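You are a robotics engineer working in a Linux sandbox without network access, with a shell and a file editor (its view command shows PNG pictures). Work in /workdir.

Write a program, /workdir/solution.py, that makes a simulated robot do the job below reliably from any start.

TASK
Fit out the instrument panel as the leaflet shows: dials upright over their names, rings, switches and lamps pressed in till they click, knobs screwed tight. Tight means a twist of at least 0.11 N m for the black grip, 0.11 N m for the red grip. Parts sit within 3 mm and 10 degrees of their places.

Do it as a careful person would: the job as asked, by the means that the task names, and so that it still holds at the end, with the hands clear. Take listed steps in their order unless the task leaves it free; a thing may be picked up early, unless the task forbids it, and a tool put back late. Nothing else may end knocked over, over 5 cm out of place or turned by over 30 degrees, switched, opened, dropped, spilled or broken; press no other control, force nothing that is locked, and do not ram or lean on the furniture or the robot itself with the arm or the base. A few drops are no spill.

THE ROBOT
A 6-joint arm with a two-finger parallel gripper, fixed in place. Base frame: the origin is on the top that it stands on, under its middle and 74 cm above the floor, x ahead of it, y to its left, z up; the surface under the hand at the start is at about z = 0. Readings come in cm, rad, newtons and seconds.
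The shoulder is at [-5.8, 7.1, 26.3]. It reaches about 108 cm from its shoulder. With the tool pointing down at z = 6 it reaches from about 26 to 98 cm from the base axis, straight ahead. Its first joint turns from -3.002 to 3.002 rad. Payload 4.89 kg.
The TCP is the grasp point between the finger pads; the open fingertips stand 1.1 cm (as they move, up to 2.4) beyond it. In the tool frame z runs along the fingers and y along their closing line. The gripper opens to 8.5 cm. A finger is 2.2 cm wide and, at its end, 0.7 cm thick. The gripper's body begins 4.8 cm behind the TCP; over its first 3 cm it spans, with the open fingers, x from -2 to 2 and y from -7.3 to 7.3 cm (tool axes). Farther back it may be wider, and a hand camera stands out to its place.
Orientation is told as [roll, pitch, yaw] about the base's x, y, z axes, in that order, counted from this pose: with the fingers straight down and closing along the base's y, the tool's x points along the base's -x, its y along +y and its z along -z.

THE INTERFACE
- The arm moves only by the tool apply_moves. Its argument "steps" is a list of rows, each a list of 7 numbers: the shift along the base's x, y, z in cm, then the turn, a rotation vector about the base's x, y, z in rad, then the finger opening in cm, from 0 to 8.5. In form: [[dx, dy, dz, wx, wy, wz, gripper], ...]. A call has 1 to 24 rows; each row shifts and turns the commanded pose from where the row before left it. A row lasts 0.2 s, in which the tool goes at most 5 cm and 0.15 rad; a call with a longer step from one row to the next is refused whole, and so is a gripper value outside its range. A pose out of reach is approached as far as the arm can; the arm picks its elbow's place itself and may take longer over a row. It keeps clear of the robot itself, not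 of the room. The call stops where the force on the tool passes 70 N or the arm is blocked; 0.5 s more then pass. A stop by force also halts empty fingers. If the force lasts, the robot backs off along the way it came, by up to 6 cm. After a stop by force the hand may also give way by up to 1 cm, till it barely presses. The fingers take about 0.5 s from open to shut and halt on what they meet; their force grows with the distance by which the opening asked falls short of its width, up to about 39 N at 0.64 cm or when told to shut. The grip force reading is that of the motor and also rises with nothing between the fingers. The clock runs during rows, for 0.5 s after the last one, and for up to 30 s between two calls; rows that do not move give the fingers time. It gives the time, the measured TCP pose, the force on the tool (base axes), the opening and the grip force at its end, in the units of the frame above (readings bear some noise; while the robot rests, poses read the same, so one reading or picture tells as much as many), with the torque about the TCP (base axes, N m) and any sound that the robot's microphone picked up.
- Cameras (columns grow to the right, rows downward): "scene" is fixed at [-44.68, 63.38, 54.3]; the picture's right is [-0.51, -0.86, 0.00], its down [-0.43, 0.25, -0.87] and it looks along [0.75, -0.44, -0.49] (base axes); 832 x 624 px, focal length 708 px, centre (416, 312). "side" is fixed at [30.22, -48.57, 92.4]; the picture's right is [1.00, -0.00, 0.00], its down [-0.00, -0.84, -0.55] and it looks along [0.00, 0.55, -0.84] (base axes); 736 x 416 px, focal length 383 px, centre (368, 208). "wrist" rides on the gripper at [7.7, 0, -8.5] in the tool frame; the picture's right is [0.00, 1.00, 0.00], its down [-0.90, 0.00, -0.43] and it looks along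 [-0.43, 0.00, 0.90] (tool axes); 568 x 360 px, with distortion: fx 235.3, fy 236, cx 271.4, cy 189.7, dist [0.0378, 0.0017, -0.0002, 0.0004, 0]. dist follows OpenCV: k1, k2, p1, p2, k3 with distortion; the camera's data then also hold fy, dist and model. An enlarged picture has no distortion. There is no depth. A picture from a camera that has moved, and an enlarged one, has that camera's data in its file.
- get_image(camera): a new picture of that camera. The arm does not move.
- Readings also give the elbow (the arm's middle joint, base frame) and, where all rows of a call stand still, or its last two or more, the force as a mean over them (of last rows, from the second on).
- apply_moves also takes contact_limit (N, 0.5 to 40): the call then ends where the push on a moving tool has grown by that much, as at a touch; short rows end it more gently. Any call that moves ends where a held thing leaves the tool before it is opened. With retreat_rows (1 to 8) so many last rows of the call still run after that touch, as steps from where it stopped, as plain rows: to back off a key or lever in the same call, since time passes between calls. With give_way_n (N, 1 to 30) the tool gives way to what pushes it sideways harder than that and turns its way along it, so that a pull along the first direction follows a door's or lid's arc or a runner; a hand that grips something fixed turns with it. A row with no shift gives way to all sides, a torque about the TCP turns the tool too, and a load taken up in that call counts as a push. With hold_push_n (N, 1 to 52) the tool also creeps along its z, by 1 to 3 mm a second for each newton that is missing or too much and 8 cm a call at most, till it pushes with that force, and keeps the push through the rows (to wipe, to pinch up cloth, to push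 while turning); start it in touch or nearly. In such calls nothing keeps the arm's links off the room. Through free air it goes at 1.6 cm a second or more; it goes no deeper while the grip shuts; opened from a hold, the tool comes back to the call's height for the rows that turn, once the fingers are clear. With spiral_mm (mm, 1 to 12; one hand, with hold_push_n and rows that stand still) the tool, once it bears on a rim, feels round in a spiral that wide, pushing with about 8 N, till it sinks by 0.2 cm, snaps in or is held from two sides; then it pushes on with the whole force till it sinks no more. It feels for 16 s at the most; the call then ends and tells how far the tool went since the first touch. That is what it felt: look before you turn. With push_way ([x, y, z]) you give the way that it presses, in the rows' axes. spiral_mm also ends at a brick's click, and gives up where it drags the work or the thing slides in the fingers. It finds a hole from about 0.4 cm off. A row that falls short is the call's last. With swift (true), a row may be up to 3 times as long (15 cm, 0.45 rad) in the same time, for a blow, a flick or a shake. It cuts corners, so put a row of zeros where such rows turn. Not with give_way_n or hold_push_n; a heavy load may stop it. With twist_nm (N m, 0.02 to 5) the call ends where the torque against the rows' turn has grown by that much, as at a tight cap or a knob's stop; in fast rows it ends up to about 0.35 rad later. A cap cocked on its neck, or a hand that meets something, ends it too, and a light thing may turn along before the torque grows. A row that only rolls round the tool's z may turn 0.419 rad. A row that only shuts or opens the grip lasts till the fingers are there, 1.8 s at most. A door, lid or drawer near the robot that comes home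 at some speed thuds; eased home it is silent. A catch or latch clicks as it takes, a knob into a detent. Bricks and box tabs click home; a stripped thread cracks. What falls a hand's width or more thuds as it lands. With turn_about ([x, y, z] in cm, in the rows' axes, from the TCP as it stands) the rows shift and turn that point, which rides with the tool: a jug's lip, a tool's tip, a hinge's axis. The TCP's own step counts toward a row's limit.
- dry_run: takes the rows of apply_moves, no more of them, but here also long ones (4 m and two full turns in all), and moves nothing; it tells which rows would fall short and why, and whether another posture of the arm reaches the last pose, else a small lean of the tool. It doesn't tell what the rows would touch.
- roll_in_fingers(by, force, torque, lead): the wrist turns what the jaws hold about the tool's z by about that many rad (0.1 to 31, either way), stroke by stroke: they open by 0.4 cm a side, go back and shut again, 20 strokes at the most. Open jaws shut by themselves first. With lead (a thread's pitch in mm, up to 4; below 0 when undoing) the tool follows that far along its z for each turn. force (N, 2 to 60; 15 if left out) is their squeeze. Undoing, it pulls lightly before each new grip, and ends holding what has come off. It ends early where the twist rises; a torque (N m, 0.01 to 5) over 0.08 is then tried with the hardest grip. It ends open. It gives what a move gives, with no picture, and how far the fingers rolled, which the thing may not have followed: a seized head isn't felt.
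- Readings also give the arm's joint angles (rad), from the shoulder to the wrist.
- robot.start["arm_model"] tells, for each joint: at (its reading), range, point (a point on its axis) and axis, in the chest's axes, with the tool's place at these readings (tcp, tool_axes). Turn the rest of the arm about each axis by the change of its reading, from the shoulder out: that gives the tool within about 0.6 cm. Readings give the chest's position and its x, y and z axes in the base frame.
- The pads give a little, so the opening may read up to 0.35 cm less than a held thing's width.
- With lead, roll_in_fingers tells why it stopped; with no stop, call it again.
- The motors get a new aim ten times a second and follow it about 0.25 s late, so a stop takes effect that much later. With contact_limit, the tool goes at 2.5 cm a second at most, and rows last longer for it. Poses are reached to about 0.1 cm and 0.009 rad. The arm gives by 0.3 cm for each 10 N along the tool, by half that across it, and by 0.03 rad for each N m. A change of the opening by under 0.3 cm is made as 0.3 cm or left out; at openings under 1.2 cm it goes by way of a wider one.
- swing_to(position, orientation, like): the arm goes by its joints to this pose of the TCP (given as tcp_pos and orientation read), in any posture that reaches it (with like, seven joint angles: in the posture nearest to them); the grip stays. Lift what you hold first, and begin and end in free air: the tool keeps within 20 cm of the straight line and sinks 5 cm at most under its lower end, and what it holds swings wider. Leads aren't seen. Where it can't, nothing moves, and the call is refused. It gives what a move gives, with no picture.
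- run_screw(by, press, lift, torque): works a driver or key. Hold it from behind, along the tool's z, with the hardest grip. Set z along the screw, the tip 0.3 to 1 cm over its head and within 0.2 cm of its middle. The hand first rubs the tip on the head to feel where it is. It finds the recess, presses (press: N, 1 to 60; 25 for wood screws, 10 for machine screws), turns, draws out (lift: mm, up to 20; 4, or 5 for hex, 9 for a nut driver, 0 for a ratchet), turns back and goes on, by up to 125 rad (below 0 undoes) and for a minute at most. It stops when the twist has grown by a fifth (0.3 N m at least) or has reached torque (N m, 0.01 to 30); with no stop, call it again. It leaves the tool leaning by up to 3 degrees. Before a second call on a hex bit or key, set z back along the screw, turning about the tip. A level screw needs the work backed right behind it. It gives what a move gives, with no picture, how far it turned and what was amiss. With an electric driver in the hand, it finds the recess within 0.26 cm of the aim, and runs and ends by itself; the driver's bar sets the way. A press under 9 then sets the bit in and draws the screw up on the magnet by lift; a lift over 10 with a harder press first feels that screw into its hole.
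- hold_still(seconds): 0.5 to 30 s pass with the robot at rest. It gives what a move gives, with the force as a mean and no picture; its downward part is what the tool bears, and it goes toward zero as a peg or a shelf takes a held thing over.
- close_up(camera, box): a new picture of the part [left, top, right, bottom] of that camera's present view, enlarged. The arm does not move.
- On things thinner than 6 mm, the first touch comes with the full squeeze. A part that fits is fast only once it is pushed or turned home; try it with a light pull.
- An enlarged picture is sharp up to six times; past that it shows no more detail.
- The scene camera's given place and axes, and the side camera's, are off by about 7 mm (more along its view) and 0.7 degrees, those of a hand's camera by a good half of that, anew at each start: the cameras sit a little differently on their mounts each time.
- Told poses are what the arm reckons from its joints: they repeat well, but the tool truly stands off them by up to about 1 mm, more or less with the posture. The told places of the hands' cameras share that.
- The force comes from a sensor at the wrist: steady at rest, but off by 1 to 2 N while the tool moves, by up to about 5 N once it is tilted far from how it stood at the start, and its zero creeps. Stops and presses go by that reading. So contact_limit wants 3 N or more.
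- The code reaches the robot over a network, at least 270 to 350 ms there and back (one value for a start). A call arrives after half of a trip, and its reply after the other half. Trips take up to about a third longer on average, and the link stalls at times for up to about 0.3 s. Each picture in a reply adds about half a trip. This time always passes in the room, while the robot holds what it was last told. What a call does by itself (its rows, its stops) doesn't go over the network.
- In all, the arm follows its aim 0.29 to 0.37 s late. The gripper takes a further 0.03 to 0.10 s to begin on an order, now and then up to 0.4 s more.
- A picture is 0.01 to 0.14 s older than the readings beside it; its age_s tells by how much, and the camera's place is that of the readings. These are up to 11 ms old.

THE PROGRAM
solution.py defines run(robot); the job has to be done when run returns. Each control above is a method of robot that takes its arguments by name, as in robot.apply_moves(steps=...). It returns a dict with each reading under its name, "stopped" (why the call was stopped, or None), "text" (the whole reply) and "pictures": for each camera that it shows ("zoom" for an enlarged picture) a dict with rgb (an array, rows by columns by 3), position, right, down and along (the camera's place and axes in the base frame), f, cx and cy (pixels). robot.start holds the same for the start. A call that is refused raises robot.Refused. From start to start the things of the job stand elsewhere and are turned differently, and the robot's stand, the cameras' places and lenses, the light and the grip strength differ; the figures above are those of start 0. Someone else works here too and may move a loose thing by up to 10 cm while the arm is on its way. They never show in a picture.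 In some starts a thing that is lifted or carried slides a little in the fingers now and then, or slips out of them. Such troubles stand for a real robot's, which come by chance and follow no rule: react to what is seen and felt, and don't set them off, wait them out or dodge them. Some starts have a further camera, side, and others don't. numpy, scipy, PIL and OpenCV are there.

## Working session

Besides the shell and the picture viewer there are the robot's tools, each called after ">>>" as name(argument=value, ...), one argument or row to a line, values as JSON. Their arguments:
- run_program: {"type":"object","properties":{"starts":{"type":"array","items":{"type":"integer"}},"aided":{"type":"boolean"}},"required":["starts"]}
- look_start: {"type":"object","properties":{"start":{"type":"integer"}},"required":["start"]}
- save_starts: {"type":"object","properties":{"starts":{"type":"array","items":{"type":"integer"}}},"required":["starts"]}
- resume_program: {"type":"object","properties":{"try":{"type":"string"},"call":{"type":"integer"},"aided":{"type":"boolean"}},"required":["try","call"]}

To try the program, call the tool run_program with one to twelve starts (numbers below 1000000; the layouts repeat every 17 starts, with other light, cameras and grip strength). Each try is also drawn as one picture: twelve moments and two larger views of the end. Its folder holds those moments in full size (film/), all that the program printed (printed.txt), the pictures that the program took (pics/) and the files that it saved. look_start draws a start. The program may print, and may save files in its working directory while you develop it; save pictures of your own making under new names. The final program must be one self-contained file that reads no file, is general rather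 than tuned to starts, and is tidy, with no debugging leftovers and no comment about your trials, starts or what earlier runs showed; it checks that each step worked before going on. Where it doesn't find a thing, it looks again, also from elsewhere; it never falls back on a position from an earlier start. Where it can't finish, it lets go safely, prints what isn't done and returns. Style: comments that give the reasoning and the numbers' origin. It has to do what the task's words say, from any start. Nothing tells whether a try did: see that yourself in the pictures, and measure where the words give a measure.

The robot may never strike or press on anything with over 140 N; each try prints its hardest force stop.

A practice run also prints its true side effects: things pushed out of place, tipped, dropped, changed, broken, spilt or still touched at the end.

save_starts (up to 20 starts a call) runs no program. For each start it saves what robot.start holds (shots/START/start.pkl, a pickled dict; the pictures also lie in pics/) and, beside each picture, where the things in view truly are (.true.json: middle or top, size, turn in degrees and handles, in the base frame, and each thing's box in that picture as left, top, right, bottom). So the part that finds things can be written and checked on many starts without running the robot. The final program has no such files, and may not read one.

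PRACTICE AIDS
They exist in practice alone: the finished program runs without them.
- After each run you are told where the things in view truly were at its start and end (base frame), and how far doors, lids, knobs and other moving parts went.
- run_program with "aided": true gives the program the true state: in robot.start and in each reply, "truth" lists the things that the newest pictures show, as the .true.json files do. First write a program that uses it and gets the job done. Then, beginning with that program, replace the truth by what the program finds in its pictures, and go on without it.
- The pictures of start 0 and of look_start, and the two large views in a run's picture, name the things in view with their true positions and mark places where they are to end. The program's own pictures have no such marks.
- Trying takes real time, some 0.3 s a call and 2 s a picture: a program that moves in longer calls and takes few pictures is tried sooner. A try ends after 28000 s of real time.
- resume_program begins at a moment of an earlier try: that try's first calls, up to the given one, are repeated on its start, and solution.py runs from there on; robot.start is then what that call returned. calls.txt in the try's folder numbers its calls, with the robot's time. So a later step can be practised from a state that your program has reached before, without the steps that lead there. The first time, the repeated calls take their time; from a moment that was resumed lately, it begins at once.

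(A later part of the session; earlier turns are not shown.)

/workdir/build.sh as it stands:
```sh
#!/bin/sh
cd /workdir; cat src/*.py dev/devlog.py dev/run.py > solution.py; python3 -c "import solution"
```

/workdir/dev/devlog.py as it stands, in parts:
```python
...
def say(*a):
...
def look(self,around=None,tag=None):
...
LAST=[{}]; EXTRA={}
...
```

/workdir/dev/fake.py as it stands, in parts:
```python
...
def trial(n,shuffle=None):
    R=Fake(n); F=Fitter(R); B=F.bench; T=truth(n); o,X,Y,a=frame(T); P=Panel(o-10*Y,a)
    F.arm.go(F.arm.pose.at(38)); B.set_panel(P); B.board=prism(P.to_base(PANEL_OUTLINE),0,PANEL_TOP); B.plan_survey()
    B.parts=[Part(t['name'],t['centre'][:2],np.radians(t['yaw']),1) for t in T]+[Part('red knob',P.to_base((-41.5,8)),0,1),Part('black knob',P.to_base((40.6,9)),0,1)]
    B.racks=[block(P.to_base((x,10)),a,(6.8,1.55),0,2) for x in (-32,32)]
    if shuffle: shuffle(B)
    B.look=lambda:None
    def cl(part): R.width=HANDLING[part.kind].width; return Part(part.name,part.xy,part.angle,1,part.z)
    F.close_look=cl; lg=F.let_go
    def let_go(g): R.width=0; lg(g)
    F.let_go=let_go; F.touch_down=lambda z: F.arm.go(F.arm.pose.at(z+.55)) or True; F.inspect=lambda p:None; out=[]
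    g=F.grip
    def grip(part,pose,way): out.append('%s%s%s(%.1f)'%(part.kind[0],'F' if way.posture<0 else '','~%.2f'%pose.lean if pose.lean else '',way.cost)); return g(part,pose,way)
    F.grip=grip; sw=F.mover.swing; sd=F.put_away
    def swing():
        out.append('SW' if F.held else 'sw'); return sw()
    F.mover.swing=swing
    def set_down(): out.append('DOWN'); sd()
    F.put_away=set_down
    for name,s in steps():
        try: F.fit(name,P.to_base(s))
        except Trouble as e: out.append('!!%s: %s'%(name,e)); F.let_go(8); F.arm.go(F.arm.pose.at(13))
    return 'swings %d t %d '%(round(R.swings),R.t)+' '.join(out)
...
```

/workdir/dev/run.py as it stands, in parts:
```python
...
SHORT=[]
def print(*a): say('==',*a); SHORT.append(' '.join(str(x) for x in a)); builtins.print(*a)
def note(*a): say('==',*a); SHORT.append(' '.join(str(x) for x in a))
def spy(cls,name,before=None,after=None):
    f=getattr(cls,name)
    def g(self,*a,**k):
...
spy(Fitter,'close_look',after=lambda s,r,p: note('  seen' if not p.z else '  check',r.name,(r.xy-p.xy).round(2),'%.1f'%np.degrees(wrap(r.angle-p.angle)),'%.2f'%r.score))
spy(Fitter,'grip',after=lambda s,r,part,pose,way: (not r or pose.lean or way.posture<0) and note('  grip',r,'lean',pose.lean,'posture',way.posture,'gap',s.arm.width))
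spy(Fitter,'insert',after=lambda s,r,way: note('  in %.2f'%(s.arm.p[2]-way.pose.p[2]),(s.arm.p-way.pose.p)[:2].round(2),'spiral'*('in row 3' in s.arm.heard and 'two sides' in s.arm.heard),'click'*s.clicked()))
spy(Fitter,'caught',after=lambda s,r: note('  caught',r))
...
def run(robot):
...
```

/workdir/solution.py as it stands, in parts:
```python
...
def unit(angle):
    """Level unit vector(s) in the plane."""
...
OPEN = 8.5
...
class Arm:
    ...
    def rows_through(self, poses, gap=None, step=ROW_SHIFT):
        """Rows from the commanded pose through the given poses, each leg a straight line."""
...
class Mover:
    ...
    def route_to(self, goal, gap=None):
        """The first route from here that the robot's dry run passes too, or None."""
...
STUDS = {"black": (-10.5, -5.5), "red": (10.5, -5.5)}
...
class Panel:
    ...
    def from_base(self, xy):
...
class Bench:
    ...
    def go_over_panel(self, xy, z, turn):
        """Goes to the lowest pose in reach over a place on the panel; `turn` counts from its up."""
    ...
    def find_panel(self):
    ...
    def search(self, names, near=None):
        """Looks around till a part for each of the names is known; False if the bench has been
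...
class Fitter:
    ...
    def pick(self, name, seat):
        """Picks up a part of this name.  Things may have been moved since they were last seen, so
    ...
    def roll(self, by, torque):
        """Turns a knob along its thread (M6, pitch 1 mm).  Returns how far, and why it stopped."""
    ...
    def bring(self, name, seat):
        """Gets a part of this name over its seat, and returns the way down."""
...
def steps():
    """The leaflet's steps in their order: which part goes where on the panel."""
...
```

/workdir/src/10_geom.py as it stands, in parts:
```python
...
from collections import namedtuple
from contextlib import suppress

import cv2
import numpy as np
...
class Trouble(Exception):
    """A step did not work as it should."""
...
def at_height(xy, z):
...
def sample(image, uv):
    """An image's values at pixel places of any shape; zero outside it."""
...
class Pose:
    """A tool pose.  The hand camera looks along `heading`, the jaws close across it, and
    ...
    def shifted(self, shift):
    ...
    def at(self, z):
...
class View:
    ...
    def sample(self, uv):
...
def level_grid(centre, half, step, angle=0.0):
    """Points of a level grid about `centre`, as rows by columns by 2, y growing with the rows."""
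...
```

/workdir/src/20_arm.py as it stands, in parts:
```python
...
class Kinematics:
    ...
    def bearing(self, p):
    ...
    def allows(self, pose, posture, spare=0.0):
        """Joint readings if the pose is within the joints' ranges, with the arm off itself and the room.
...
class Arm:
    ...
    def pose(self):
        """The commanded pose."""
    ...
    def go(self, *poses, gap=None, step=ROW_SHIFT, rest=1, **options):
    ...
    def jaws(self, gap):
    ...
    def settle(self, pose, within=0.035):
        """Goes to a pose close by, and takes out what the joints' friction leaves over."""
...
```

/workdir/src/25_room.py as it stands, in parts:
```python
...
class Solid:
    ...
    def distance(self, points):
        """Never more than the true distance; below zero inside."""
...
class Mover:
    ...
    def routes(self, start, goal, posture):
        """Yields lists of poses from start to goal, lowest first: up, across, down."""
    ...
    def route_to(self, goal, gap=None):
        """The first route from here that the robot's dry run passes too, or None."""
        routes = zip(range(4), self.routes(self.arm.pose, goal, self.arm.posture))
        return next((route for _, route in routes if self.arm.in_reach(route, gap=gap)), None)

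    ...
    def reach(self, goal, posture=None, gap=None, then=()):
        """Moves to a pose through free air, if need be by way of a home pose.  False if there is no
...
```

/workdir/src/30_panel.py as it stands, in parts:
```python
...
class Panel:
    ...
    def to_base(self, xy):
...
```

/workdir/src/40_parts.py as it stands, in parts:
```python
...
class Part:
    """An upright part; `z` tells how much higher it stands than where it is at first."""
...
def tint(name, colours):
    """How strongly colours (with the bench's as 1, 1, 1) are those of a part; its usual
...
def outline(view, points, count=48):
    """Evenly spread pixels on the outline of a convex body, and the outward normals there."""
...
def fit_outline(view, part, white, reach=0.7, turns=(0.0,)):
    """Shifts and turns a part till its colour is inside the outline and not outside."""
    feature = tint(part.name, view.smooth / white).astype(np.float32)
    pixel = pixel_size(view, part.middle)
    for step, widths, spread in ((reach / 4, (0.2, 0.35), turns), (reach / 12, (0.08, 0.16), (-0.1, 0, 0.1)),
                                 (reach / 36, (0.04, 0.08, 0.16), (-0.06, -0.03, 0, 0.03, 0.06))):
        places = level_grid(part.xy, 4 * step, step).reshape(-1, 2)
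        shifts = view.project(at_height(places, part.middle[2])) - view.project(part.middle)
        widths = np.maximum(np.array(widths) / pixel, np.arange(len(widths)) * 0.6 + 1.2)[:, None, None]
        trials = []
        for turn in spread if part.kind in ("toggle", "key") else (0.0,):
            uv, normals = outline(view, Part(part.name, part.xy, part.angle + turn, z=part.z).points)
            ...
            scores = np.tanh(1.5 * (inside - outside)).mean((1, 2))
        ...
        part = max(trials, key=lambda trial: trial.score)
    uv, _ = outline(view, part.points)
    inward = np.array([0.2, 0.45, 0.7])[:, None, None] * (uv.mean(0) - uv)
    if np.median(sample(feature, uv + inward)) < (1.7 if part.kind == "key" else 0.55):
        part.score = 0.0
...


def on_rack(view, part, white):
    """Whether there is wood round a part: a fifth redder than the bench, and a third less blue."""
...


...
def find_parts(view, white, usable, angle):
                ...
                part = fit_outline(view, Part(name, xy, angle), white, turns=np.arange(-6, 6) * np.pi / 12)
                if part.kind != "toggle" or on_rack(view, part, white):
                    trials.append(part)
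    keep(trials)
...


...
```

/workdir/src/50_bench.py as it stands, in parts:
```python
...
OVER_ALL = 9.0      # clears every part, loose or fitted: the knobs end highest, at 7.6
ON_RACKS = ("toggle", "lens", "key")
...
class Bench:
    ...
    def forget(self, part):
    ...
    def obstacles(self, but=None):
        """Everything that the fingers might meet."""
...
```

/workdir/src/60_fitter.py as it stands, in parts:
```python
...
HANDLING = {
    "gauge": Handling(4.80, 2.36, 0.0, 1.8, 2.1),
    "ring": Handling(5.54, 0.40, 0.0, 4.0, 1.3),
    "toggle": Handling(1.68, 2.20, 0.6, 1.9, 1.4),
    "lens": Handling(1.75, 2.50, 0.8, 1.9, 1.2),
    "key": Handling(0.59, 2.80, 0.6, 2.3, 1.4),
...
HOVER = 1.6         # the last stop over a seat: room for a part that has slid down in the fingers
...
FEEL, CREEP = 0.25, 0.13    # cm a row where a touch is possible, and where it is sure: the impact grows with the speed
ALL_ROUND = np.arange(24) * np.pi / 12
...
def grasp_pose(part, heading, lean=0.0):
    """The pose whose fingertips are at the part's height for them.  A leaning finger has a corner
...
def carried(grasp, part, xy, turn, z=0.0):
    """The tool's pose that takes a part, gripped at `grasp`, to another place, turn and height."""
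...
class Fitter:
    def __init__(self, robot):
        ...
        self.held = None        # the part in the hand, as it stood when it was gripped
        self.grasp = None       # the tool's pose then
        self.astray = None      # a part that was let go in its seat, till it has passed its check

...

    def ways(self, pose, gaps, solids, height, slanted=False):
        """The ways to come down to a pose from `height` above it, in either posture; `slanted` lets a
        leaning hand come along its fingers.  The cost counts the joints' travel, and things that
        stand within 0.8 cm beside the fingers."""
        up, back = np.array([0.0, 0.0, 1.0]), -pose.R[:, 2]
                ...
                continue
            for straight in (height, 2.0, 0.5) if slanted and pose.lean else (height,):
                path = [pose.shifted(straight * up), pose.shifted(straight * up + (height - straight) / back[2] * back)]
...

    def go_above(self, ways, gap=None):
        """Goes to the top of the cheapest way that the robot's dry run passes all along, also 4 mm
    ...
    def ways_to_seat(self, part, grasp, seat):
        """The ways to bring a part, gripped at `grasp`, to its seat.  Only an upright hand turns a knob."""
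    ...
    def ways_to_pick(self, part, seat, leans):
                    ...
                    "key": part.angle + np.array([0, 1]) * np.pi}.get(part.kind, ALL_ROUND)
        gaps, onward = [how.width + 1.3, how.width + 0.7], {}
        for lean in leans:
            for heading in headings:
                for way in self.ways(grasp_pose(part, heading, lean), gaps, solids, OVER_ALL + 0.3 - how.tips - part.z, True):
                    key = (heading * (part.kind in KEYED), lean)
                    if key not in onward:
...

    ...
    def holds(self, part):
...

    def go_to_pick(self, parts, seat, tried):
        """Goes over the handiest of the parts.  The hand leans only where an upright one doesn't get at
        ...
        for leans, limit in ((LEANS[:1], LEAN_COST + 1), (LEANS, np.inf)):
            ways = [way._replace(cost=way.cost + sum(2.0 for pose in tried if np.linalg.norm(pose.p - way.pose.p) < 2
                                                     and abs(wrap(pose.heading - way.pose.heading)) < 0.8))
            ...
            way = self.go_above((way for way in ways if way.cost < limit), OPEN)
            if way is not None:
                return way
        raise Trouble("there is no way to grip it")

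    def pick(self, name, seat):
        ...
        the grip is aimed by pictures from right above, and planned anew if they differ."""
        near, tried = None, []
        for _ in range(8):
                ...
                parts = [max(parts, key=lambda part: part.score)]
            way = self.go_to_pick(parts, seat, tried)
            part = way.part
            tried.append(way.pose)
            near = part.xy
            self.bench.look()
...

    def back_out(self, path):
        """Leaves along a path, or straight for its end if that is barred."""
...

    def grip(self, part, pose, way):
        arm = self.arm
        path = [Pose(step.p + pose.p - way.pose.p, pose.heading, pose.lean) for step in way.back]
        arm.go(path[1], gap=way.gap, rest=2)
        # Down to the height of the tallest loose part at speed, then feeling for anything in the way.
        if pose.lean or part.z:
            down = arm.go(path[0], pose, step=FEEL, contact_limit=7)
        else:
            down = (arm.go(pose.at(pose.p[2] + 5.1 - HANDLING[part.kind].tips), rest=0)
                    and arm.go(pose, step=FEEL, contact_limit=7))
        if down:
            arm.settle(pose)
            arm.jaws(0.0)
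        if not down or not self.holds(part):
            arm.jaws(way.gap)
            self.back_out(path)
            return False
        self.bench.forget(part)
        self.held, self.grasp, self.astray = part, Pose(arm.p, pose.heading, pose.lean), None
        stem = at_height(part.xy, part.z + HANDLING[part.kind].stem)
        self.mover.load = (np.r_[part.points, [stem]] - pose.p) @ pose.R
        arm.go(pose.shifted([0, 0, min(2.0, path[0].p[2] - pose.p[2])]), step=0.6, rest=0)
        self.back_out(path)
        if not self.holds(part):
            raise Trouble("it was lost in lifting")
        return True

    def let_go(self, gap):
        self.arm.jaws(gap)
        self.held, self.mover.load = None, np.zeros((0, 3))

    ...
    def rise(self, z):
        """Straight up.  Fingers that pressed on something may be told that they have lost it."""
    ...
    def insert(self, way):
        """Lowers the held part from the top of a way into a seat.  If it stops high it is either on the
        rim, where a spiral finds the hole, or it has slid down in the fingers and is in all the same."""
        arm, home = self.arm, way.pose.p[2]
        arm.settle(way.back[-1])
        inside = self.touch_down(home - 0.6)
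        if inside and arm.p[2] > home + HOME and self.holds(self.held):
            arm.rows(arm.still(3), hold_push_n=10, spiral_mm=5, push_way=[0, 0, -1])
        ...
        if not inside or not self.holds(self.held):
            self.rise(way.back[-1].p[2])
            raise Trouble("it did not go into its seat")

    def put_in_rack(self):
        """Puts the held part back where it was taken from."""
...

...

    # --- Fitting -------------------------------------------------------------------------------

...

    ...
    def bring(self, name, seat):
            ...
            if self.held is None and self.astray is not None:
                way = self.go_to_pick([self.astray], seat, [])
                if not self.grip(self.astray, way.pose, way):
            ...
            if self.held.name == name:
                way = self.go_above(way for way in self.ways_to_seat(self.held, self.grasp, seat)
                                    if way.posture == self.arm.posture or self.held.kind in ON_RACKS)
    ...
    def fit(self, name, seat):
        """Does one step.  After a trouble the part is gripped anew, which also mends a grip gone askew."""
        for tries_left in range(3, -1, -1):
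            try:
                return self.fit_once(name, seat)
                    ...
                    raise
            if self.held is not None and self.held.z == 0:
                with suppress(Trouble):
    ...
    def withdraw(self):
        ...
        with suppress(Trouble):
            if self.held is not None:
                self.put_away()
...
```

```bash
cd /workdir && python3 - <<'EOF'
p='src/40_parts.py'; s=open(p).read()
old=s[s.index("    uv, _ = outline(view, part.points)\n    inward"):s.index("def on_rack")]
s=s.replace(old,'''    if inner_tint(view, part, white) < (1.3 if part.kind == "key" else 0.55):
        part.score = 0.0
    return part


def inner_tint(view, part, white):
    """The tint within a part's outline.  The key's is 1.65 to 2.5, that of wood 0.9 and more in shade."""
    uv, _ = outline(view, part.points)
    inward = np.array([0.2, 0.45, 0.7])[:, None, None] * (uv.mean(0) - uv)
    return np.median(tint(part.name, view.sample(uv + inward) / white))


''')
s=s.replace('''                if part.kind != "toggle" or on_rack(view, part, white):
''','''                if (part.kind != "toggle" or on_rack(view, part, white)) and (part.kind != "key" or inner_tint(view, part, white) > 1.7):
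''')
open(p,'w').write(s)

p='src/60_fitter.py'; s=open(p).read()
s=s.replace('''        self.grasp = None       # the tool's pose then
''','''        self.taken = None       # the way by which it was taken, with the tool's pose at the grip
        self.tried = []         # the grips tried in this step
''')
s=s.replace('''    def ways(self, pose, gaps, solids, height, slanted=False):
        """The ways to come down to a pose from `height` above it, in either posture; `slanted` lets a
        leaning hand come along its fingers.  The cost counts the joints' travel, and things that
        stand within 0.8 cm beside the fingers."""''','''    def ways(self, pose, gaps, solids, height, plumb=None):
        """The ways to come down to a pose from `height` above it, in either posture.  Down to `plumb`
        above it, a leaning hand may come along its fingers.  The cost counts the joints' travel, and
        things that stand within 0.8 cm beside the fingers."""''')
s=s.replace("for straight in (height, 2.0, 0.5) if slanted and pose.lean else (height,):","for straight in (height, 3.0, plumb) if plumb and pose.lean else (height,):")
s=s.replace('''                for way in self.ways(grasp_pose(part, heading, lean), gaps, solids, OVER_ALL + 0.3 - how.tips - part.z, True):
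''','''                for way in self.ways(grasp_pose(part, heading, lean), gaps, solids, OVER_ALL + 0.3 - how.stem - part.z, plumb):
''')
s=s.replace('''        gaps, onward = [how.width + 1.3, how.width + 0.7], {}
''','''        gaps, onward = [how.width + 1.3, how.width + 0.7], {}
        plumb = 3.0 if part.kind in ON_RACKS or part.z else 0.5     # a stem has to be drawn out straight
''')
s=s.replace("def go_to_pick(self, parts, seat, tried):","def go_to_pick(self, parts, seat):").replace("for pose in tried if","for pose in self.tried if")
s=s.replace('''            if way is not None:
                return way
        raise Trouble("there is no way to grip it")''','''            if way is not None:
                self.tried.append(way.pose)
                return way
        raise Trouble("there is no way to grip it")''')
s=s.replace("near, tried = None, []","near = None").replace('''            way = self.go_to_pick(parts, seat, tried)
            part = way.part
            tried.append(way.pose)
''','''            way = self.go_to_pick(parts, seat)
            part = way.part
''').replace("self.go_to_pick([self.astray], seat, [])","self.go_to_pick([self.astray], seat)")
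old=s[s.index("    def grip(self, part, pose, way):"):s.index("    def let_go(self, gap):")]
s=s.replace(old,'''    def grip(self, part, pose, way):
        """Grips a part at a pose close to the way's, and lifts it.  False if it isn't there."""
        arm, how = self.arm, HANDLING[part.kind]
        path = [Pose(step.p + pose.p - way.pose.p, pose.heading, pose.lean) for step in way.back]
        arm.go(path[1], gap=way.gap, rest=2)
        # Down to the height of the tallest loose part at speed, then feeling for anything in the way.
        if pose.lean or part.z:
            down = arm.go(path[0], pose, step=FEEL, contact_limit=7)
        else:
            down = arm.go(pose.at(pose.p[2] + 5.1 - how.tips), rest=0) and arm.go(pose, step=FEEL, contact_limit=7)
        if down:
            arm.settle(pose)
            # 1 cm short gives the full grip.  Jaws that shut on nothing would reach down to the bench.
            arm.jaws(how.width - 1.0 if how.width > 2.2 else 0.0)
        if not down or not self.holds(part):
            arm.jaws(way.gap)
            self.back_out(path)
            return False
        self.bench.forget(part)
        self.held, self.astray = part, None
        self.taken = way._replace(pose=Pose(arm.p, pose.heading, pose.lean), back=path)
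        self.mover.load = (np.r_[part.points, [at_height(part.xy, part.z + how.stem)]] - pose.p) @ pose.R
        arm.go(pose.shifted([0, 0, min(2.0, path[0].p[2] - pose.p[2])]), step=0.6, rest=0)
        self.back_out(path)
        if not self.holds(part):
            raise Trouble("it was lost in lifting")
        return True

''')
s=s.replace('''        arm, home = self.arm, way.pose.p[2]
        arm.settle(way.back[-1])
''','''        arm, home = self.arm, way.pose.p[2]
        hover = way.pose.at(home + HANDLING[self.held.kind].entry + HOVER)
        arm.settle(hover)
''').replace('''            self.rise(way.back[-1].p[2])
            raise Trouble("it did not go into its seat")''','''            self.rise(hover.p[2])
            raise Trouble("it did not go into its seat")''')
old=s[s.index("    def put_in_rack(self):"):s.index("    # --- Fitting ----")]
s=s.replace(old,'''    def lay(self, way, part):
        """Comes down a way till the held part stands on the bench, and leaves it there as `part`."""
        self.arm.go(way.back[0], way.pose.shifted([0, 0, -0.6]), step=CREEP, contact_limit=5, rest=0)
        if self.arm.p[2] < way.pose.p[2] + HOVER:
            self.let_go(way.gap)
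            self.bench.parts.append(part)
        self.back_out(way.back)

    def put_on_bench(self):
        """Puts the held part on a free spot that an upright hand comes down to in either posture."""
        part, grasp = self.held, self.taken.pose
        solids = self.bench.obstacles()
        spots = self.bench.panel.to_base(level_grid((0, -8), (46, 14), 2.0).reshape(-1, 2))
        room = np.min([solid.distance(at_height(spots, 1.0)) for solid in solids], axis=0) - part.radius
        costs = np.linalg.norm(spots - self.arm.p[:2], axis=1) + 10 * np.maximum(5 - room, 0)
        gaps = [HANDLING[part.kind].width + 1.0]
        handy = (spot for spot in spots[np.argsort(costs)]
                 if all(self.kin.allows(Pose(at_height(spot, z), self.kin.bearing(spot) + 1.2), posture, 0.1) is not None
                        for posture in (USUAL, FLIPPED) for z in (2.0, 15.0)))
        for spot in islice(handy, 12):
            way = self.go_above(way for turn in ALL_ROUND[::2]
                                for way in self.ways(carried(grasp, part, spot, turn), gaps, solids, OVER_ALL + 0.3))
            if way is not None:
                self.lay(way, Part(part.name, spot, part.angle + way.pose.heading - grasp.heading, part.score))
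            if self.held is None:
                return

    def put_back(self):
        """Puts the held part back where it was taken from."""
        part, way = self.held, self.taken
        if not self.mover.reach(way.back[-1], way.posture):
            return
        if part.kind not in ON_RACKS and not part.z:
            return self.lay(way, part)
        self.arm.go(way.back[0])
        self.insert(way)
        self.let_go(way.gap)
        if part.z:
            self.astray = part
        else:
            self.bench.parts.append(part)
        self.back_out(way.back)

    def put_away(self):
        """Frees the hand.  A part with a stem stands only in its rack."""
        if not self.holds(self.held):
            self.let_go(self.arm.width)
        if self.held is not None and self.held.kind not in ON_RACKS:
            self.put_on_bench()
        if self.held is not None:
            self.put_back()
        if self.held is not None:
            raise Trouble("there is no place to set it down")

''')
s=s.replace("self.ways_to_seat(self.held, self.grasp, seat)","self.ways_to_seat(self.held, self.taken.pose, seat)")
s=s.replace('''        for tries_left in range(3, -1, -1):
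''','''        self.tried = []
        for tries_left in range(3, -1, -1):
''').replace("if self.held is not None and self.held.z == 0:","if self.held is not None:")
open(p,'w').write(s)
p='src/10_geom.py'; s=open(p).read()
s=s.replace("from contextlib import suppress\n","from contextlib import suppress\nfrom itertools import islice\n")
open(p,'w').write(s)
p='src/25_room.py'; s=open(p).read()
s=s.replace('''        routes = zip(range(4), self.routes(self.arm.pose, goal, self.arm.posture))
        return next((route for _, route in routes if''','''        routes = islice(self.routes(self.arm.pose, goal, self.arm.posture), 4)
        return next((route for route in routes if''')
open(p,'w').write(s)
p='dev/run.py'; s=open(p).read()
s=s.replace("def note(*a): say('==',*a); SHORT.append(' '.join(str(x) for x in a))","def note(*a):\n    t=' '.join(str(x) for x in a)\n    if not SHORT or SHORT[-1]!=t: say('==',t); SHORT.append(t)")
s=s.replace("'gap',s.arm.width))","'gap',s.arm.width))\nspy(Fitter,'put_back',before=lambda s: note('  put back'))")
open(p,'w').write(s)
p='dev/fake.py'; s=open(p).read()
s=s.replace("    if shuffle: shuffle(B)","    if n==9: B.parts=[p for p in B.parts if p.name!='speed gauge']+[Part('speed gauge',(0.89,15.73),-1.5,1)]\n    if shuffle: shuffle(B)")
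open(p,'w').write(s)
EOF
grep -n "self.grasp" src/*.py; ./build.sh && time (for g in 0,1,2 3,4,5 6,7,8 9,10,11 12,13,14 15,16; do python3 dev/fake.py $g & done; wait) 2>&1 | sed 's/(0\.[0-9])//g' | cut -c1-250 | head -30
```

```text
15 34s swings 3 t 580 g sw gF gF gF gF rF rF rF rF rF sw t~0.20(4.1) t~0.20(3.8) t~0.20(3.0) l l k(4.6) DOWN sw kF kF kF
16 36s swings 3 t 570 g g~-0.50(4.1) g g g r r r r sw rF sw t~0.20(4.1) t~0.20(3.8) t~0.20(3.0) l l k(4.6) DOWN sw kF kF kF
6 25s swings 3 t 529 g sw gF gF gF gF rF rF rF sw r r~0.65(5.4) t~0.20(3.9) t~0.35(4.5) t~0.35(3.6) sw lF lF kF kF kF
7 32s swings 3 t 566 g g g g g r r r r sw rF sw t~0.20(4.1) t~0.20(3.8) t~0.20(3.0) l l k(4.6) DOWN sw kF kF kF
8 32s swings 3 t 574 g g~-0.50(4.2) sw gF gF gF rF rF rF rF rF sw t~0.20(4.1) t~0.20(3.8) t~0.20(3.0) l l k(4.6) DOWN sw kF kF kF
0 32s swings 5 t 598 g sw gF sw g g g r r r r sw rF sw t~0.20(4.1) t~0.20(3.8) t~0.20(3.0) l l k(4.6) DOWN sw kF kF kF
1 30s swings 5 t 595 g sw gF gF gF gF rF rF rF rF rF~-0.35(3.5) tF~0.20(3.9) sw t~0.20(4.4) t~0.20(3.0) l sw lF kF sw k(4.8) DOWN sw kF kF
2 28s swings 3 t 569 g g sw gF gF gF rF rF rF rF rF sw t~0.20(4.1) t~0.20(3.8) t~0.20(3.0) l l k(4.6) DOWN sw kF kF kF
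3 34s swings 2 t 544 g g g g~-0.20(2.9) g r r r r~0.20(2.8) sw rF sw t(1.6) t(1.4) t~-0.35(3.6) l l k k~0.35(7.8) DOWN k k
4 34s swings 5 t 613 g g g g sw gF rF rF rF rF rF~0.35(3.3) tF~0.20(4.1) sw t~0.20(4.4) t~0.20(3.0) l sw lF kF sw k(4.8) DOWN sw kF kF
5 25s swings 5 t 609 g g g g sw gF rF rF rF rF rF~0.20(2.8) tF~0.20(4.1) sw t~0.20(4.4) t~0.20(3.0) l sw lF kF sw k(4.8) DOWN sw kF kF
12 36s swings 1 t 544 g g~0.50(4.1) g g g r r r r r t~0.20(3.7) t~0.20(3.8) t~0.20(3.0) l l k(4.6) DOWN sw kF kF kF
13 30s swings 5 t 610 g g g g sw gF rF rF rF rF rF~-0.50(4.2) tF~0.20(4.0) sw t~0.20(4.4) t~0.20(3.0) l sw lF kF sw k(4.8) DOWN sw kF kF
14 28s swings 2 t 505 g g g g g r r r~0.35(3.3) r~0.50(4.1) sw rF~-0.50(4.6) sw t(1.6) t(1.3) t l l k k k
9 34s swings 3 t 569 g g~0.50(4.1) sw gF gF gF rF rF rF rF rF sw t~0.20(4.1) t~0.20(3.8) t~0.20(3.0) l l k(4.6) DOWN sw kF kF kF
10 47s swings 2 t 554 g g g g~-0.20(2.9) g r r r~0.20(2.8) r~0.20(2.8) sw rF sw t(1.6) t(1.4) t~-0.35(3.6) l l k k~-0.35(7.9) DOWN k k
11 14s swings 2 t 553 g g g g~-0.20(2.9) g r r r r sw rF sw t(1.6) t(1.4) t~0.35(3.6) l l k k~-0.35(7.9) DOWN k k
real	1m36.431s
user	3m7.789s
sys	0m0.484s
```

```bash
cd /workdir && cat > dev/exp7.py <<'EOF'

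import random
def exp(robot):
    F=Fitter(robot); B=F.bench; arm=F.arm
    B.find_panel(); B.search([n for n,_ in steps()])
    rnd=random.Random(int(B.panel.origin[0]*1000))
    # undo test
    name='black knob'; seat=B.panel.to_base(STUDS['black']); way=F.bring(name,seat); F.insert(way)
    F.roll(9,.22); note(arm.reading['text'].split('\n')[-4:],arm.width)
    F.roll(-20,.3); note([l for l in arm.reading['text'].split('\n') if l.startswith(('stop','fingers','strokes'))],arm.width,arm.p[2]-way.pose.p[2])
    F.rise(way.back[-1].p[2]+1); note('after rise',arm.width,arm.reading['gripper_force']); arm.look()
    if F.holds(F.held): F.put_away()
    else: F.let_go(OPEN)
    plan=[(n,s) for n,s in steps() if n not in ('altitude gauge','engine gauge')]; plan=plan[:6]+plan[8:]
    for name,seat in plan:
        seat=B.panel.to_base(seat); note(name); F.tried=[]
        try:
            F.pick(name,seat)
            ways=[w for w in F.ways_to_seat(F.held,F.taken.pose,seat) if w.posture==arm.posture]
            route=F.mover.route_to(min(ways,key=lambda w:w.cost).back[-1]) if ways else None
            if route:
                rows=arm.rows_through(route); k=rnd.randrange(max(1,len(rows)-3))
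                rows=rows[:k]+[r[:6]+[F.arm.width+.8] for r in rows[k:k+2]]
                if len(rows)>20: arm.rows(rows[:-12]); rows=rows[-12:]
                arm.rows(rows)
            F.let_go(arm.width+.8); at=arm.p
            arm.go(arm.pose.at(arm.p[2]+5),gap=OPEN); arm.look()
            T=[t for t in LAST[0].get('truth') or [] if t['name'].split()[-1] in (name.split()[-1],'grip')]
            t=min(T,key=lambda t:np.linalg.norm(np.array(t['centre'][:2])-at[:2])) if T else None
            note('  DROP at panel xy',B.panel.from_base(at).round(1),'->',t and (t['name'],B.panel.from_base(t['centre']).round(1),t['centre'][2],'tilt',t['tilt'],'yaw',t['yaw'],t['foot_top_z']),'thud' in arm.heard); arm.heard=''
            B.parts=[p for p in B.parts if np.linalg.norm(p.xy-at[:2])>3 or p.name!=name]
        except Trouble as e:
            note('  !!',e)
            if F.held: F.let_go(OPEN)
    B.go_over_panel((0,0),25,0); arm.look()
_run=exp
EOF
cat src/*.py dev/devlog.py dev/run.py dev/exp7.py > solution.py && python3 -c "import solution"
cat > dev/stress.py <<'EOF'
# planner stress: all loose bench parts moved by up to 10 cm
from fake import *
import builtins
def shuffler(seed,log):
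    rng=np.random.default_rng(seed)
    def f(B):
        for p in B.parts:
            if p.kind in ON_RACKS: continue
            for _ in range(30):
                xy=p.xy+rng.uniform(3,10)*unit(rng.uniform(0,7))
                d=min(s.distance(at_height(xy,1.0)) for s in B.obstacles(but=p))-p.radius
                if d>1.2: p.xy=xy; p.angle+=rng.uniform(-.5,.5); break
        log.extend((p.name,p.xy.round(1).tolist()) for p in B.parts)
    return f
for seed in map(int,sys.argv[1].split(',')):
    log=[]; r=trial(seed%17,shuffler(seed,log))
    bad=[x for x in r.split('!!')[1:]]
    print(seed,seed%17,r[:16],'SW' in r,r.count('DOWN'),[b[:55] for b in bad],[l for l in log if any(b.startswith(l[0]) for b in bad)],flush=True)
EOF
nproc; (for g in 0,1,2,3,4,5,6,7,8 9,10,11,12,13,14,15,16 17,18,19,20,21,22,23,24,25 26,27,28,29,30,31,32,33; do timeout 3000 python3 dev/stress.py $g & done; wait) > /tmp/stress1.txt 2>&1 &
sleep 1; echo started
```

```text
2
started
```

>>> run_program(
  starts=[3009,3010,3012],
  aided=true,
)

```text
start 3009: the program ran to its end; ended at 760 s after 385 calls; force stops 0; side effects: none; picture: runs/018_start3009/film.png
truly, at the start (base frame, cm): fuel gauge middle [17.8, 33.2, 1.7], turned -15.0 degrees; speed gauge middle [6.8, 28.2, 1.7], turned -63.0 degrees; horizon gauge middle [7.6, 44.9, 1.7], turned -54.0 degrees; engine gauge middle [0.2, 38.3, 1.7], turned -49.0 degrees; starter key middle [60.5, 1.0, 2.6], turned -45.0 degrees; bezel ring middle [29.4, -10.7, 0.8], turned -30.0 degrees; bezel ring middle [46.8, -11.3, 0.8], turned -19.0 degrees; bezel ring middle [52.5, -21.3, 0.8], turned -76.0 degrees; bezel ring middle [47.0, 1.6, 0.8], turned -44.0 degrees; bezel ring middle [54.9, -5.8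, 0.8], turned -30.0 degrees; toggle middle [12.0, 49.5, 2.6], turned -45.0 degrees; toggle middle [15.2, 46.3, 2.6], turned -45.0 degrees; toggle middle [18.4, 43.1, 2.6], turned -45.0 degrees; red lens middle [63.6, -2.1, 2.4], turned -45.0 degrees; green lens middle [57.3, 4.2, 2.4], turned -45.0 degrees; black grip middle [61.8, -11.1, 0.9], turned -10.0 degrees
truly, at the end (base frame, cm): fuel gauge middle [17.6, 32.7, 1.7], turned -18.0 degrees; speed gauge middle [4.7, 28.3, 1.7], turned -66.0 degrees; horizon gauge middle [12.4, 42.9, 1.7], turned -49.0 degrees; engine gauge middle [0.1, 38.3, 1.7], turned -49.0 degrees; starter key middle [40.9, 14.4, 2.0], turned 106.0 degrees; bezel ring middle [29.4, -10.7, 0.8], turned -30.0 degrees; bezel ring middle [38.5, 6.1, 5.8], turned 35.0 degrees; bezel ring middle [52.5, -21.3, 0.8], turned -76.0 degrees; bezel ring middle [40.7, 7.5, 4.8], turned -22.0 degrees; bezel ring middle [47.4, 3.2, 0.8], turned 51.0 degrees; toggle middle [19.6, 30.0, 5.0], turned -56.0 degrees; toggle middle [20.8, 26.3, 2.0], turned 69.0 degrees; toggle middle [21.9, 28.2, 2.0], turned -21.0 degrees; red lens middle [53.9, -5.8, 1.0], turned 4.0 degrees; green lens middle [36.0, 17.0, 1.0], turned -179.0 degrees; black grip middle [19.4, 20.1, 7.4], turned 154.0 degrees

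start 3010: the program ran to its end; ended at 760 s after 397 calls; force stops 0; side effects: none; picture: runs/018_start3010/film.png
truly, at the start (base frame, cm): fuel gauge middle [39.7, 31.5, 1.7], turned -77.0 degrees; speed gauge middle [18.2, 21.8, 1.7], turned -89.0 degrees; horizon gauge middle [34.3, 42.6, 1.7], turned -80.0 degrees; altitude gauge middle [16.7, 51.8, 1.7], turned -14.0 degrees; engine gauge middle [12.7, 38.9, 1.7], turned -82.0 degrees; starter key middle [43.5, -22.0, 2.6], turned -90.0 degrees; bezel ring middle [19.2, -3.7, 0.8], turned -75.0 degrees; bezel ring middle [22.0, -18.1, 0.8], turned -111.0 degrees; bezel ring middle [13.8, -28.8, 0.8], turned -97.0 degrees; bezel ring middle [35.2, -14.0, 0.8], turned -81.0 degrees; bezel ring middle [26.8, -27.9, 0.8], turned -81.0 degrees; toggle middle [43.5, 46.5, 2.6], turned -90.0 degrees; toggle middle [43.5, 42.0, 2.6], turned -90.0 degrees; toggle middle [43.5, 37.5, 2.6], turned -90.0 degrees; red lens middle [43.5, -26.5, 2.4], turned -90.0 degrees; green lens middle [43.5, -17.5, 2.4], turned -90.0 degrees
truly, at the end (base frame, cm):

start 3012: the program ran to its end; ended at 761 s after 434 calls; force stops 0; side effects: none; picture: runs/018_start3012/film.png
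truly, at the start (base frame, cm): fuel gauge middle [76.3, -28.9, 1.7], turned -153.0 degrees; speed gauge middle [77.0, -11.8, 1.7], turned 164.0 degrees; horizon gauge middle [85.3, -29.4, 1.7], turned 155.0 degrees; altitude gauge middle [98.4, -18.5, 1.7], turned -101.0 degrees; engine gauge middle [89.6, -11.4, 1.7], turned 170.0 degrees; starter key middle [23.0, -38.5, 2.6], turned -180.0 degrees; bezel ring middle [42.2, -8.5, 0.8], turned 145.0 degrees; bezel ring middle [25.2, -10.0, 0.8], turned -148.0 degrees; bezel ring middle [24.8, -20.5, 0.8], turned -143.0 degrees; bezel ring middle [31.0, -30.2, 0.8], turned -175.0 degrees; bezel ring middle [18.0, -30.9, 0.8], turned 159.0 degrees; toggle middle [91.5, -38.5, 2.6], turned -180.0 degrees; toggle middle [87.0, -38.5, 2.6], turned -180.0 degrees; toggle middle [82.5, -38.5, 2.6], turned -180.0 degrees; red lens middle [18.5, -38.5, 2.4], turned -180.0 degrees; green lens middle [27.5, -38.5, 2.4], turned -180.0 degrees
truly, at the end (base frame, cm): fuel gauge middle [76.2, -24.9, 2.3], turned 95.0 degrees; speed gauge middle [69.5, -23.2, 5.7], turned 179.0 degrees; horizon gauge middle [83.2, -30.9, 2.3], turned 50.0 degrees; altitude gauge middle [98.4, -18.5, 1.7], turned -101.0 degrees; engine gauge middle [89.6, -11.4, 1.7], turned 170.0 degrees; starter key middle [37.5, -30.0, 1.0], turned -143.0 degrees; bezel ring middle [45.0, -13.1, 0.8], turned 141.0 degrees; bezel ring middle [25.2, -10.0, 0.8], turned -148.0 degrees; bezel ring middle [24.8, -20.5, 0.8], turned -143.0 degrees; bezel ring middle [52.1, -38.8, 4.8], turned -85.0 degrees; bezel ring middle [28.9, -32.6, 0.8], turned 168.0 degrees; toggle middle [65.4, -35.3, 5.3], turned -154.0 degrees; toggle middle [80.0, -35.3, 2.0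], turned 180.0 degrees; toggle middle [73.3, -31.9, 1.2], turned -140.0 degrees; red lens middle [13.3, -33.5, 1.0], turned 52.0 degrees; green lens middle [35.0, -35.0, 1.0], turned 98.0 degrees
```

```bash
cd /workdir && for s in 3009 3010 3012; do echo "== $s"; grep -v "seen\|grip True\|swing\|search" runs/018_start$s/short.txt | uniq | cut -c1-190 | grep -v "^[a-z]* [a-z]*$\|^toggle$" | head -24; done; sort -n /tmp/stress1.txt | cut -c1-220 | head -40
```

```text
== 3009
panel [30.78 16.58] 314.92 [-0.09  -0.416  0.031  0.002  0.006  0.003]
  in 0.11 [-0.08  0.04]  
  rolled (9.006, '') 8.87
['chest position: [0.01, 0.0, 26.32]', 'chest axes: [[1.0, 0.0, 0.0], [0.0, 1.0, 0.0], [0.0, 0.0, 1.0]]', 'fingers rolled: 9.006', 'strokes: 4'] 3.85
  rolled (10.123, 'stopped: it has come off its thread and is still held') 9.55
['fingers rolled: -10.123', 'strokes: 4', 'stopped: it has come off its thread and is still held'] 2.55 0.5500000000000007
after rise 2.55 0.1
  put away 2.55
  DROP at panel xy [-17.4   1.3] -> ('fuel gauge', array([-20.8,   2.1]), 1.7, 'tilt', 0, 'yaw', -18.0, [0.0, 3.4]) False
  DROP at panel xy [-19.4  -3.9] -> ('fuel gauge', array([-20.8,   2.1]), 1.7, 'tilt', 0, 'yaw', -18.0, [0.0, 3.4]) True
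  DROP at panel xy [-24.2   4.7] -> ('fuel gauge', array([-20.8,   2.1]), 1.7, 'tilt', 0, 'yaw', -18.0, [0.0, 3.4]) False
  DROP at panel xy [7.2 0.5] -> ('bezel ring', array([13.4,  0.6]), 4.8, 'tilt', 0, 'yaw', -22.0, [4.0, 5.6]) False
  DROP at panel xy [6.  0.9] -> ('bezel ring', array([12.9, -1.9]), 5.8, 'tilt', 24, 'yaw', 35.0, [4.0, 7.7]) False
  DROP at panel xy [8.2 5.8] -> ('bezel ring', array([13.4,  0.6]), 4.8, 'tilt', 0, 'yaw', -22.0, [4.0, 5.6]) False
  DROP at panel xy [-11.6  -1.5] -> ('toggle', array([-17.4,   1.6]), 5.0, 'tilt', 51, 'yaw', -56.0, [3.1, 6.9]) False
  DROP at panel xy [-6.9 -1.1] -> ('toggle', array([-14.4,   1.2]), 2.0, 'tilt', 0, 'yaw', -23.0, [0.0, 4.0]) False
  DROP at panel xy [-2.9 -1.8] -> ('black grip', array([-10.5,  -5.6]), 7.4, 'tilt', 0, 'yaw', 154.0, [6.4, 8.3]) False
  DROP at panel xy [17.9  5.5] -> ('green lens', array([27.5, 10. ]), 2.4, 'tilt', 0, 'yaw', -45.0, [0.9, 3.9]) True
  DROP at panel xy [12.2  3.4] -> ('green lens', array([3.4, 4. ]), 1.0, 'tilt', 95, 'yaw', -179.0, [-0.4, 2.3]) False
  !! it was not found
  DROP at panel xy [-14.2  -2.2] -> None True
  DROP at panel xy [3.9 1.3] -> ('starter key', array([8.7, 5.6]), 2.0, 'tilt', 180, 'yaw', 106.0, [0.0, 4.0]) False
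== 3010
panel [33.5  10.04] 270.05 [ 0.256 -0.191  0.033 -0.    -0.005 -0.004]
  spiral from z 9.40
  in -2.08 [0.08 0.12]  
  rolled (9.006, '') 6.79
['chest position: [-0.01, 0.01, 26.3]', 'chest axes: [[1.0, 0.0, 0.0], [0.0, 1.0, 0.0], [0.0, 0.0, 1.0]]', 'fingers rolled: 9.006', 'strokes: 4'] 3.8
  rolled (11.17, 'stopped: it has come off its thread and is still held') 7.46
['fingers rolled: -11.17', 'strokes: 4', 'stopped: it has come off its thread and is still held'] 2.52 -1.46
after rise 2.49 0.0
  put away 2.49
  DROP at panel xy [-16.3   2.2] -> ('fuel gauge', array([-21.6,   6.1]), 1.7, 'tilt', 0, 'yaw', -86.0, [0.0, 3.4]) False
  DROP at panel xy [-9.1 -1.1] -> ('fuel gauge', array([-21.6,   6.1]), 1.7, 'tilt', 0, 'yaw', -86.0, [0.0, 3.4]) False
  DROP at panel xy [-4.   6.4] -> ('horizon gauge', array([-12.4,   4.8]), 5.7, 'tilt', 0, 'yaw', -87.0, [4.0, 7.4]) False
  DROP at panel xy [-5.4  0.5] -> ('bezel ring', array([3.9, 0.9]), 4.8, 'tilt', 0, 'yaw', -70.0, [4.0, 5.6]) False
  DROP at panel xy [30.2 -4.5] -> None True
  DROP at panel xy [7.1 2.4] -> None False
  DROP at panel xy [-25.8   4.8] -> None False
  DROP at panel xy [-20.6   6.4] -> None True
  DROP at panel xy [-6.2  0.2] -> None False
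  DROP at panel xy [4.2 2.1] -> None False
  DROP at panel xy [19.9  6.6] -> None False
  !! it was not found
  DROP at panel xy [-46.7   6.8] -> None True
  DROP at panel xy [4.  1.3] -> None False
== 3012
panel [ 54.98 -28.51] 179.96 [-0.35   0.208  0.867 -0.002  0.001  0.002]
  put away 2.6
  in 0.11 [-0.01  0.05]  
  rolled (9.006, '') 8.91
['chest position: [-0.0, -0.01, 26.31]', 'chest axes: [[1.0, 0.0, 0.0], [0.0, 1.0, 0.0], [0.0, 0.0, 1.0]]', 'fingers rolled: 9.006', 'strokes: 4'] 3.97
  rolled (11.345, 'stopped: it has come off its thread and is still held') 9.53
['fingers rolled: -11.345', 'strokes: 4', 'stopped: it has come off its thread and is still held'] 2.56 0.629999999999999
after rise 2.56 0.1
  put away 2.56
  DROP at panel xy [-15.5   0.3] -> ('fuel gauge', array([-22.1,   1.1]), 2.3, 'tilt', 79, 'yaw', -121.0, [-1.3, 5.8]) False
  DROP at panel xy [-9.7  2.8] -> ('speed gauge', array([-14.5,  -5.3]), 5.7, 'tilt', 0, 'yaw', 179.0, [4.0, 7.4]) False
  grip False lean 0.0 posture 1 gap 6.11
  DROP at panel xy [-15.3   4.3] -> ('fuel gauge', array([-21.1,  -1.7]), 2.3, 'tilt', 79, 'yaw', 106.0, [-1.3, 5.8]) False
  DROP at panel xy [3.1 0.8] -> ('bezel ring', array([ 2.9, 10.3]), 4.8, 'tilt', 0, 'yaw', -85.0, [4.0, 5.6]) False
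  DROP at panel xy [  5.1 -10.3] -> ('bezel ring', array([ 10. , -15.4]), 0.8, 'tilt', 0, 'yaw', 141.0, [0.0, 1.6]) True
  DROP at panel xy [16.4  5. ] -> ('bezel ring', array([26.1,  4.1]), 0.8, 'tilt', 0, 'yaw', 168.0, [0.0, 1.6]) True
  DROP at panel xy [-14.3   1.4] -> ('toggle', array([-18.3,   3.4]), 1.2, 'tilt', 90, 'yaw', -140.0, [0.0, 2.4]) True
  DROP at panel xy [-17.8   3.3] -> ('toggle', array([-18.3,   3.4]), 1.2, 'tilt', 90, 'yaw', -140.0, [0.0, 2.4]) True
  DROP at panel xy [-2.9 -2.6] -> ('toggle', array([-10.4,   6.8]), 5.3, 'tilt', 76, 'yaw', -154.0, [3.6, 6.9]) False
  DROP at panel xy [25.3  7.3] -> ('green lens', array([27.5, 10. ]), 2.4, 'tilt', 0, 'yaw', -180.0, [0.9, 3.9]) False
  DROP at panel xy [16.   4.9] -> ('green lens', array([20. ,  6.5]), 1.0, 'tilt', 95, 'yaw', 98.0, [-0.3, 2.2]) True
  !! it was not found
  DROP at panel xy [-41.3   8.2] -> None True
  DROP at panel xy [21.3  6.8] -> ('starter key', array([17.5,  1.5]), 1.0, 'tilt', 65, 'yaw', -143.0, [-0.9, 2.9]) False
                                 ~~~~~~~~~~~~~~~~~^^^^^^^^^^^^^^^^^^^
               ~~~~~~~~~^^^^^^^^^^^^^^^^^^^^^^^^^^^^^^^^^^^^^^^^^^^^^^^^^^^^^^^^^^^^^^^^^^^^^^^^^^^^^^^^^^^^^^^^^^
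              ~~~~~^^^^^^^^^^^^^^^^^^^^^^^^^^^^
           ~~~~~~~~~~~~~^^^^^^^^^^^^
         ~~~~~^^^^^^^^^^^^^^^^^^^
       ~~~~~~~~~^^^^^^^^^^^^^^
    for part in parts for way in self.ways_to_pick(part, seat, leans)]
    for way in self.ways(grasp_pose(part, heading, lean), gaps, solids, OVER_ALL + 0.3 - how.stem - part.z, plumb):
    if clearance(skin, solids) > 0.05 and skin[:, 2].min() > 0.1:
    log=[]; r=trial(seed%17,shuffler(seed,log))
    return min(solid.distance(points).min() for solid in solids)
    return self.fit_once(name, seat)
    self.pick(name, seat)
    try: F.fit(name,P.to_base(s))
    way = self.bring(name, seat)
    way = self.go_to_pick(parts, seat)
    ~~~~~~~~~^^^^^^^^^^^^
  File "/workdir/dev/fake.py", line 46, in trial
  File "/workdir/dev/stress.py", line 16, in <module>
  File "/workdir/src/25_room.py", line 63, in clearance
  File "/workdir/src/60_fitter.py", line 130, in ways_to_pick
  File "/workdir/src/60_fitter.py", line 155, in go_to_pick
  File "/workdir/src/60_fitter.py", line 172, in pick
  File "/workdir/src/60_fitter.py", line 394, in bring
  File "/workdir/src/60_fitter.py", line 404, in fit_once
  File "/workdir/src/60_fitter.py", line 427, in fit
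  File "/workdir/src/60_fitter.py", line 92, in ways
0 0 swings 3 t 567 g False 1 [] []
Traceback (most recent call last):
ValueError: min() iterable argument is empty
1 1 swings 3 t 583 g False 1 [] []
2 2 swings 4 t 577 g False 1 [] []
3 3 swings 0 t 577 g False 2 [] []
4 4 swings 5 t 584 g False 1 ['bezel ring: there is no way to grip it tF~0.20(4.1) sw '] [('bezel ring', [21.6, -16.0]), ('bezel ring', [13.1, -17.9]), ('bezel ring', [16.6, -41.0]), ('bezel ring', [35.5, -18.4]), ('beze
5 5 swings 5 t 602 g False 1 [] []
6 6 swings 5 t 613 g False 1 [] []
7 7 swings 5 t 604 g False 1 [] []
8 8 swings 4 t 584 g False 1 [] []
9 9 swings 4 t 593 g False 1 [] []
10 10 swings 0 t 535 g False 1 [] []
```

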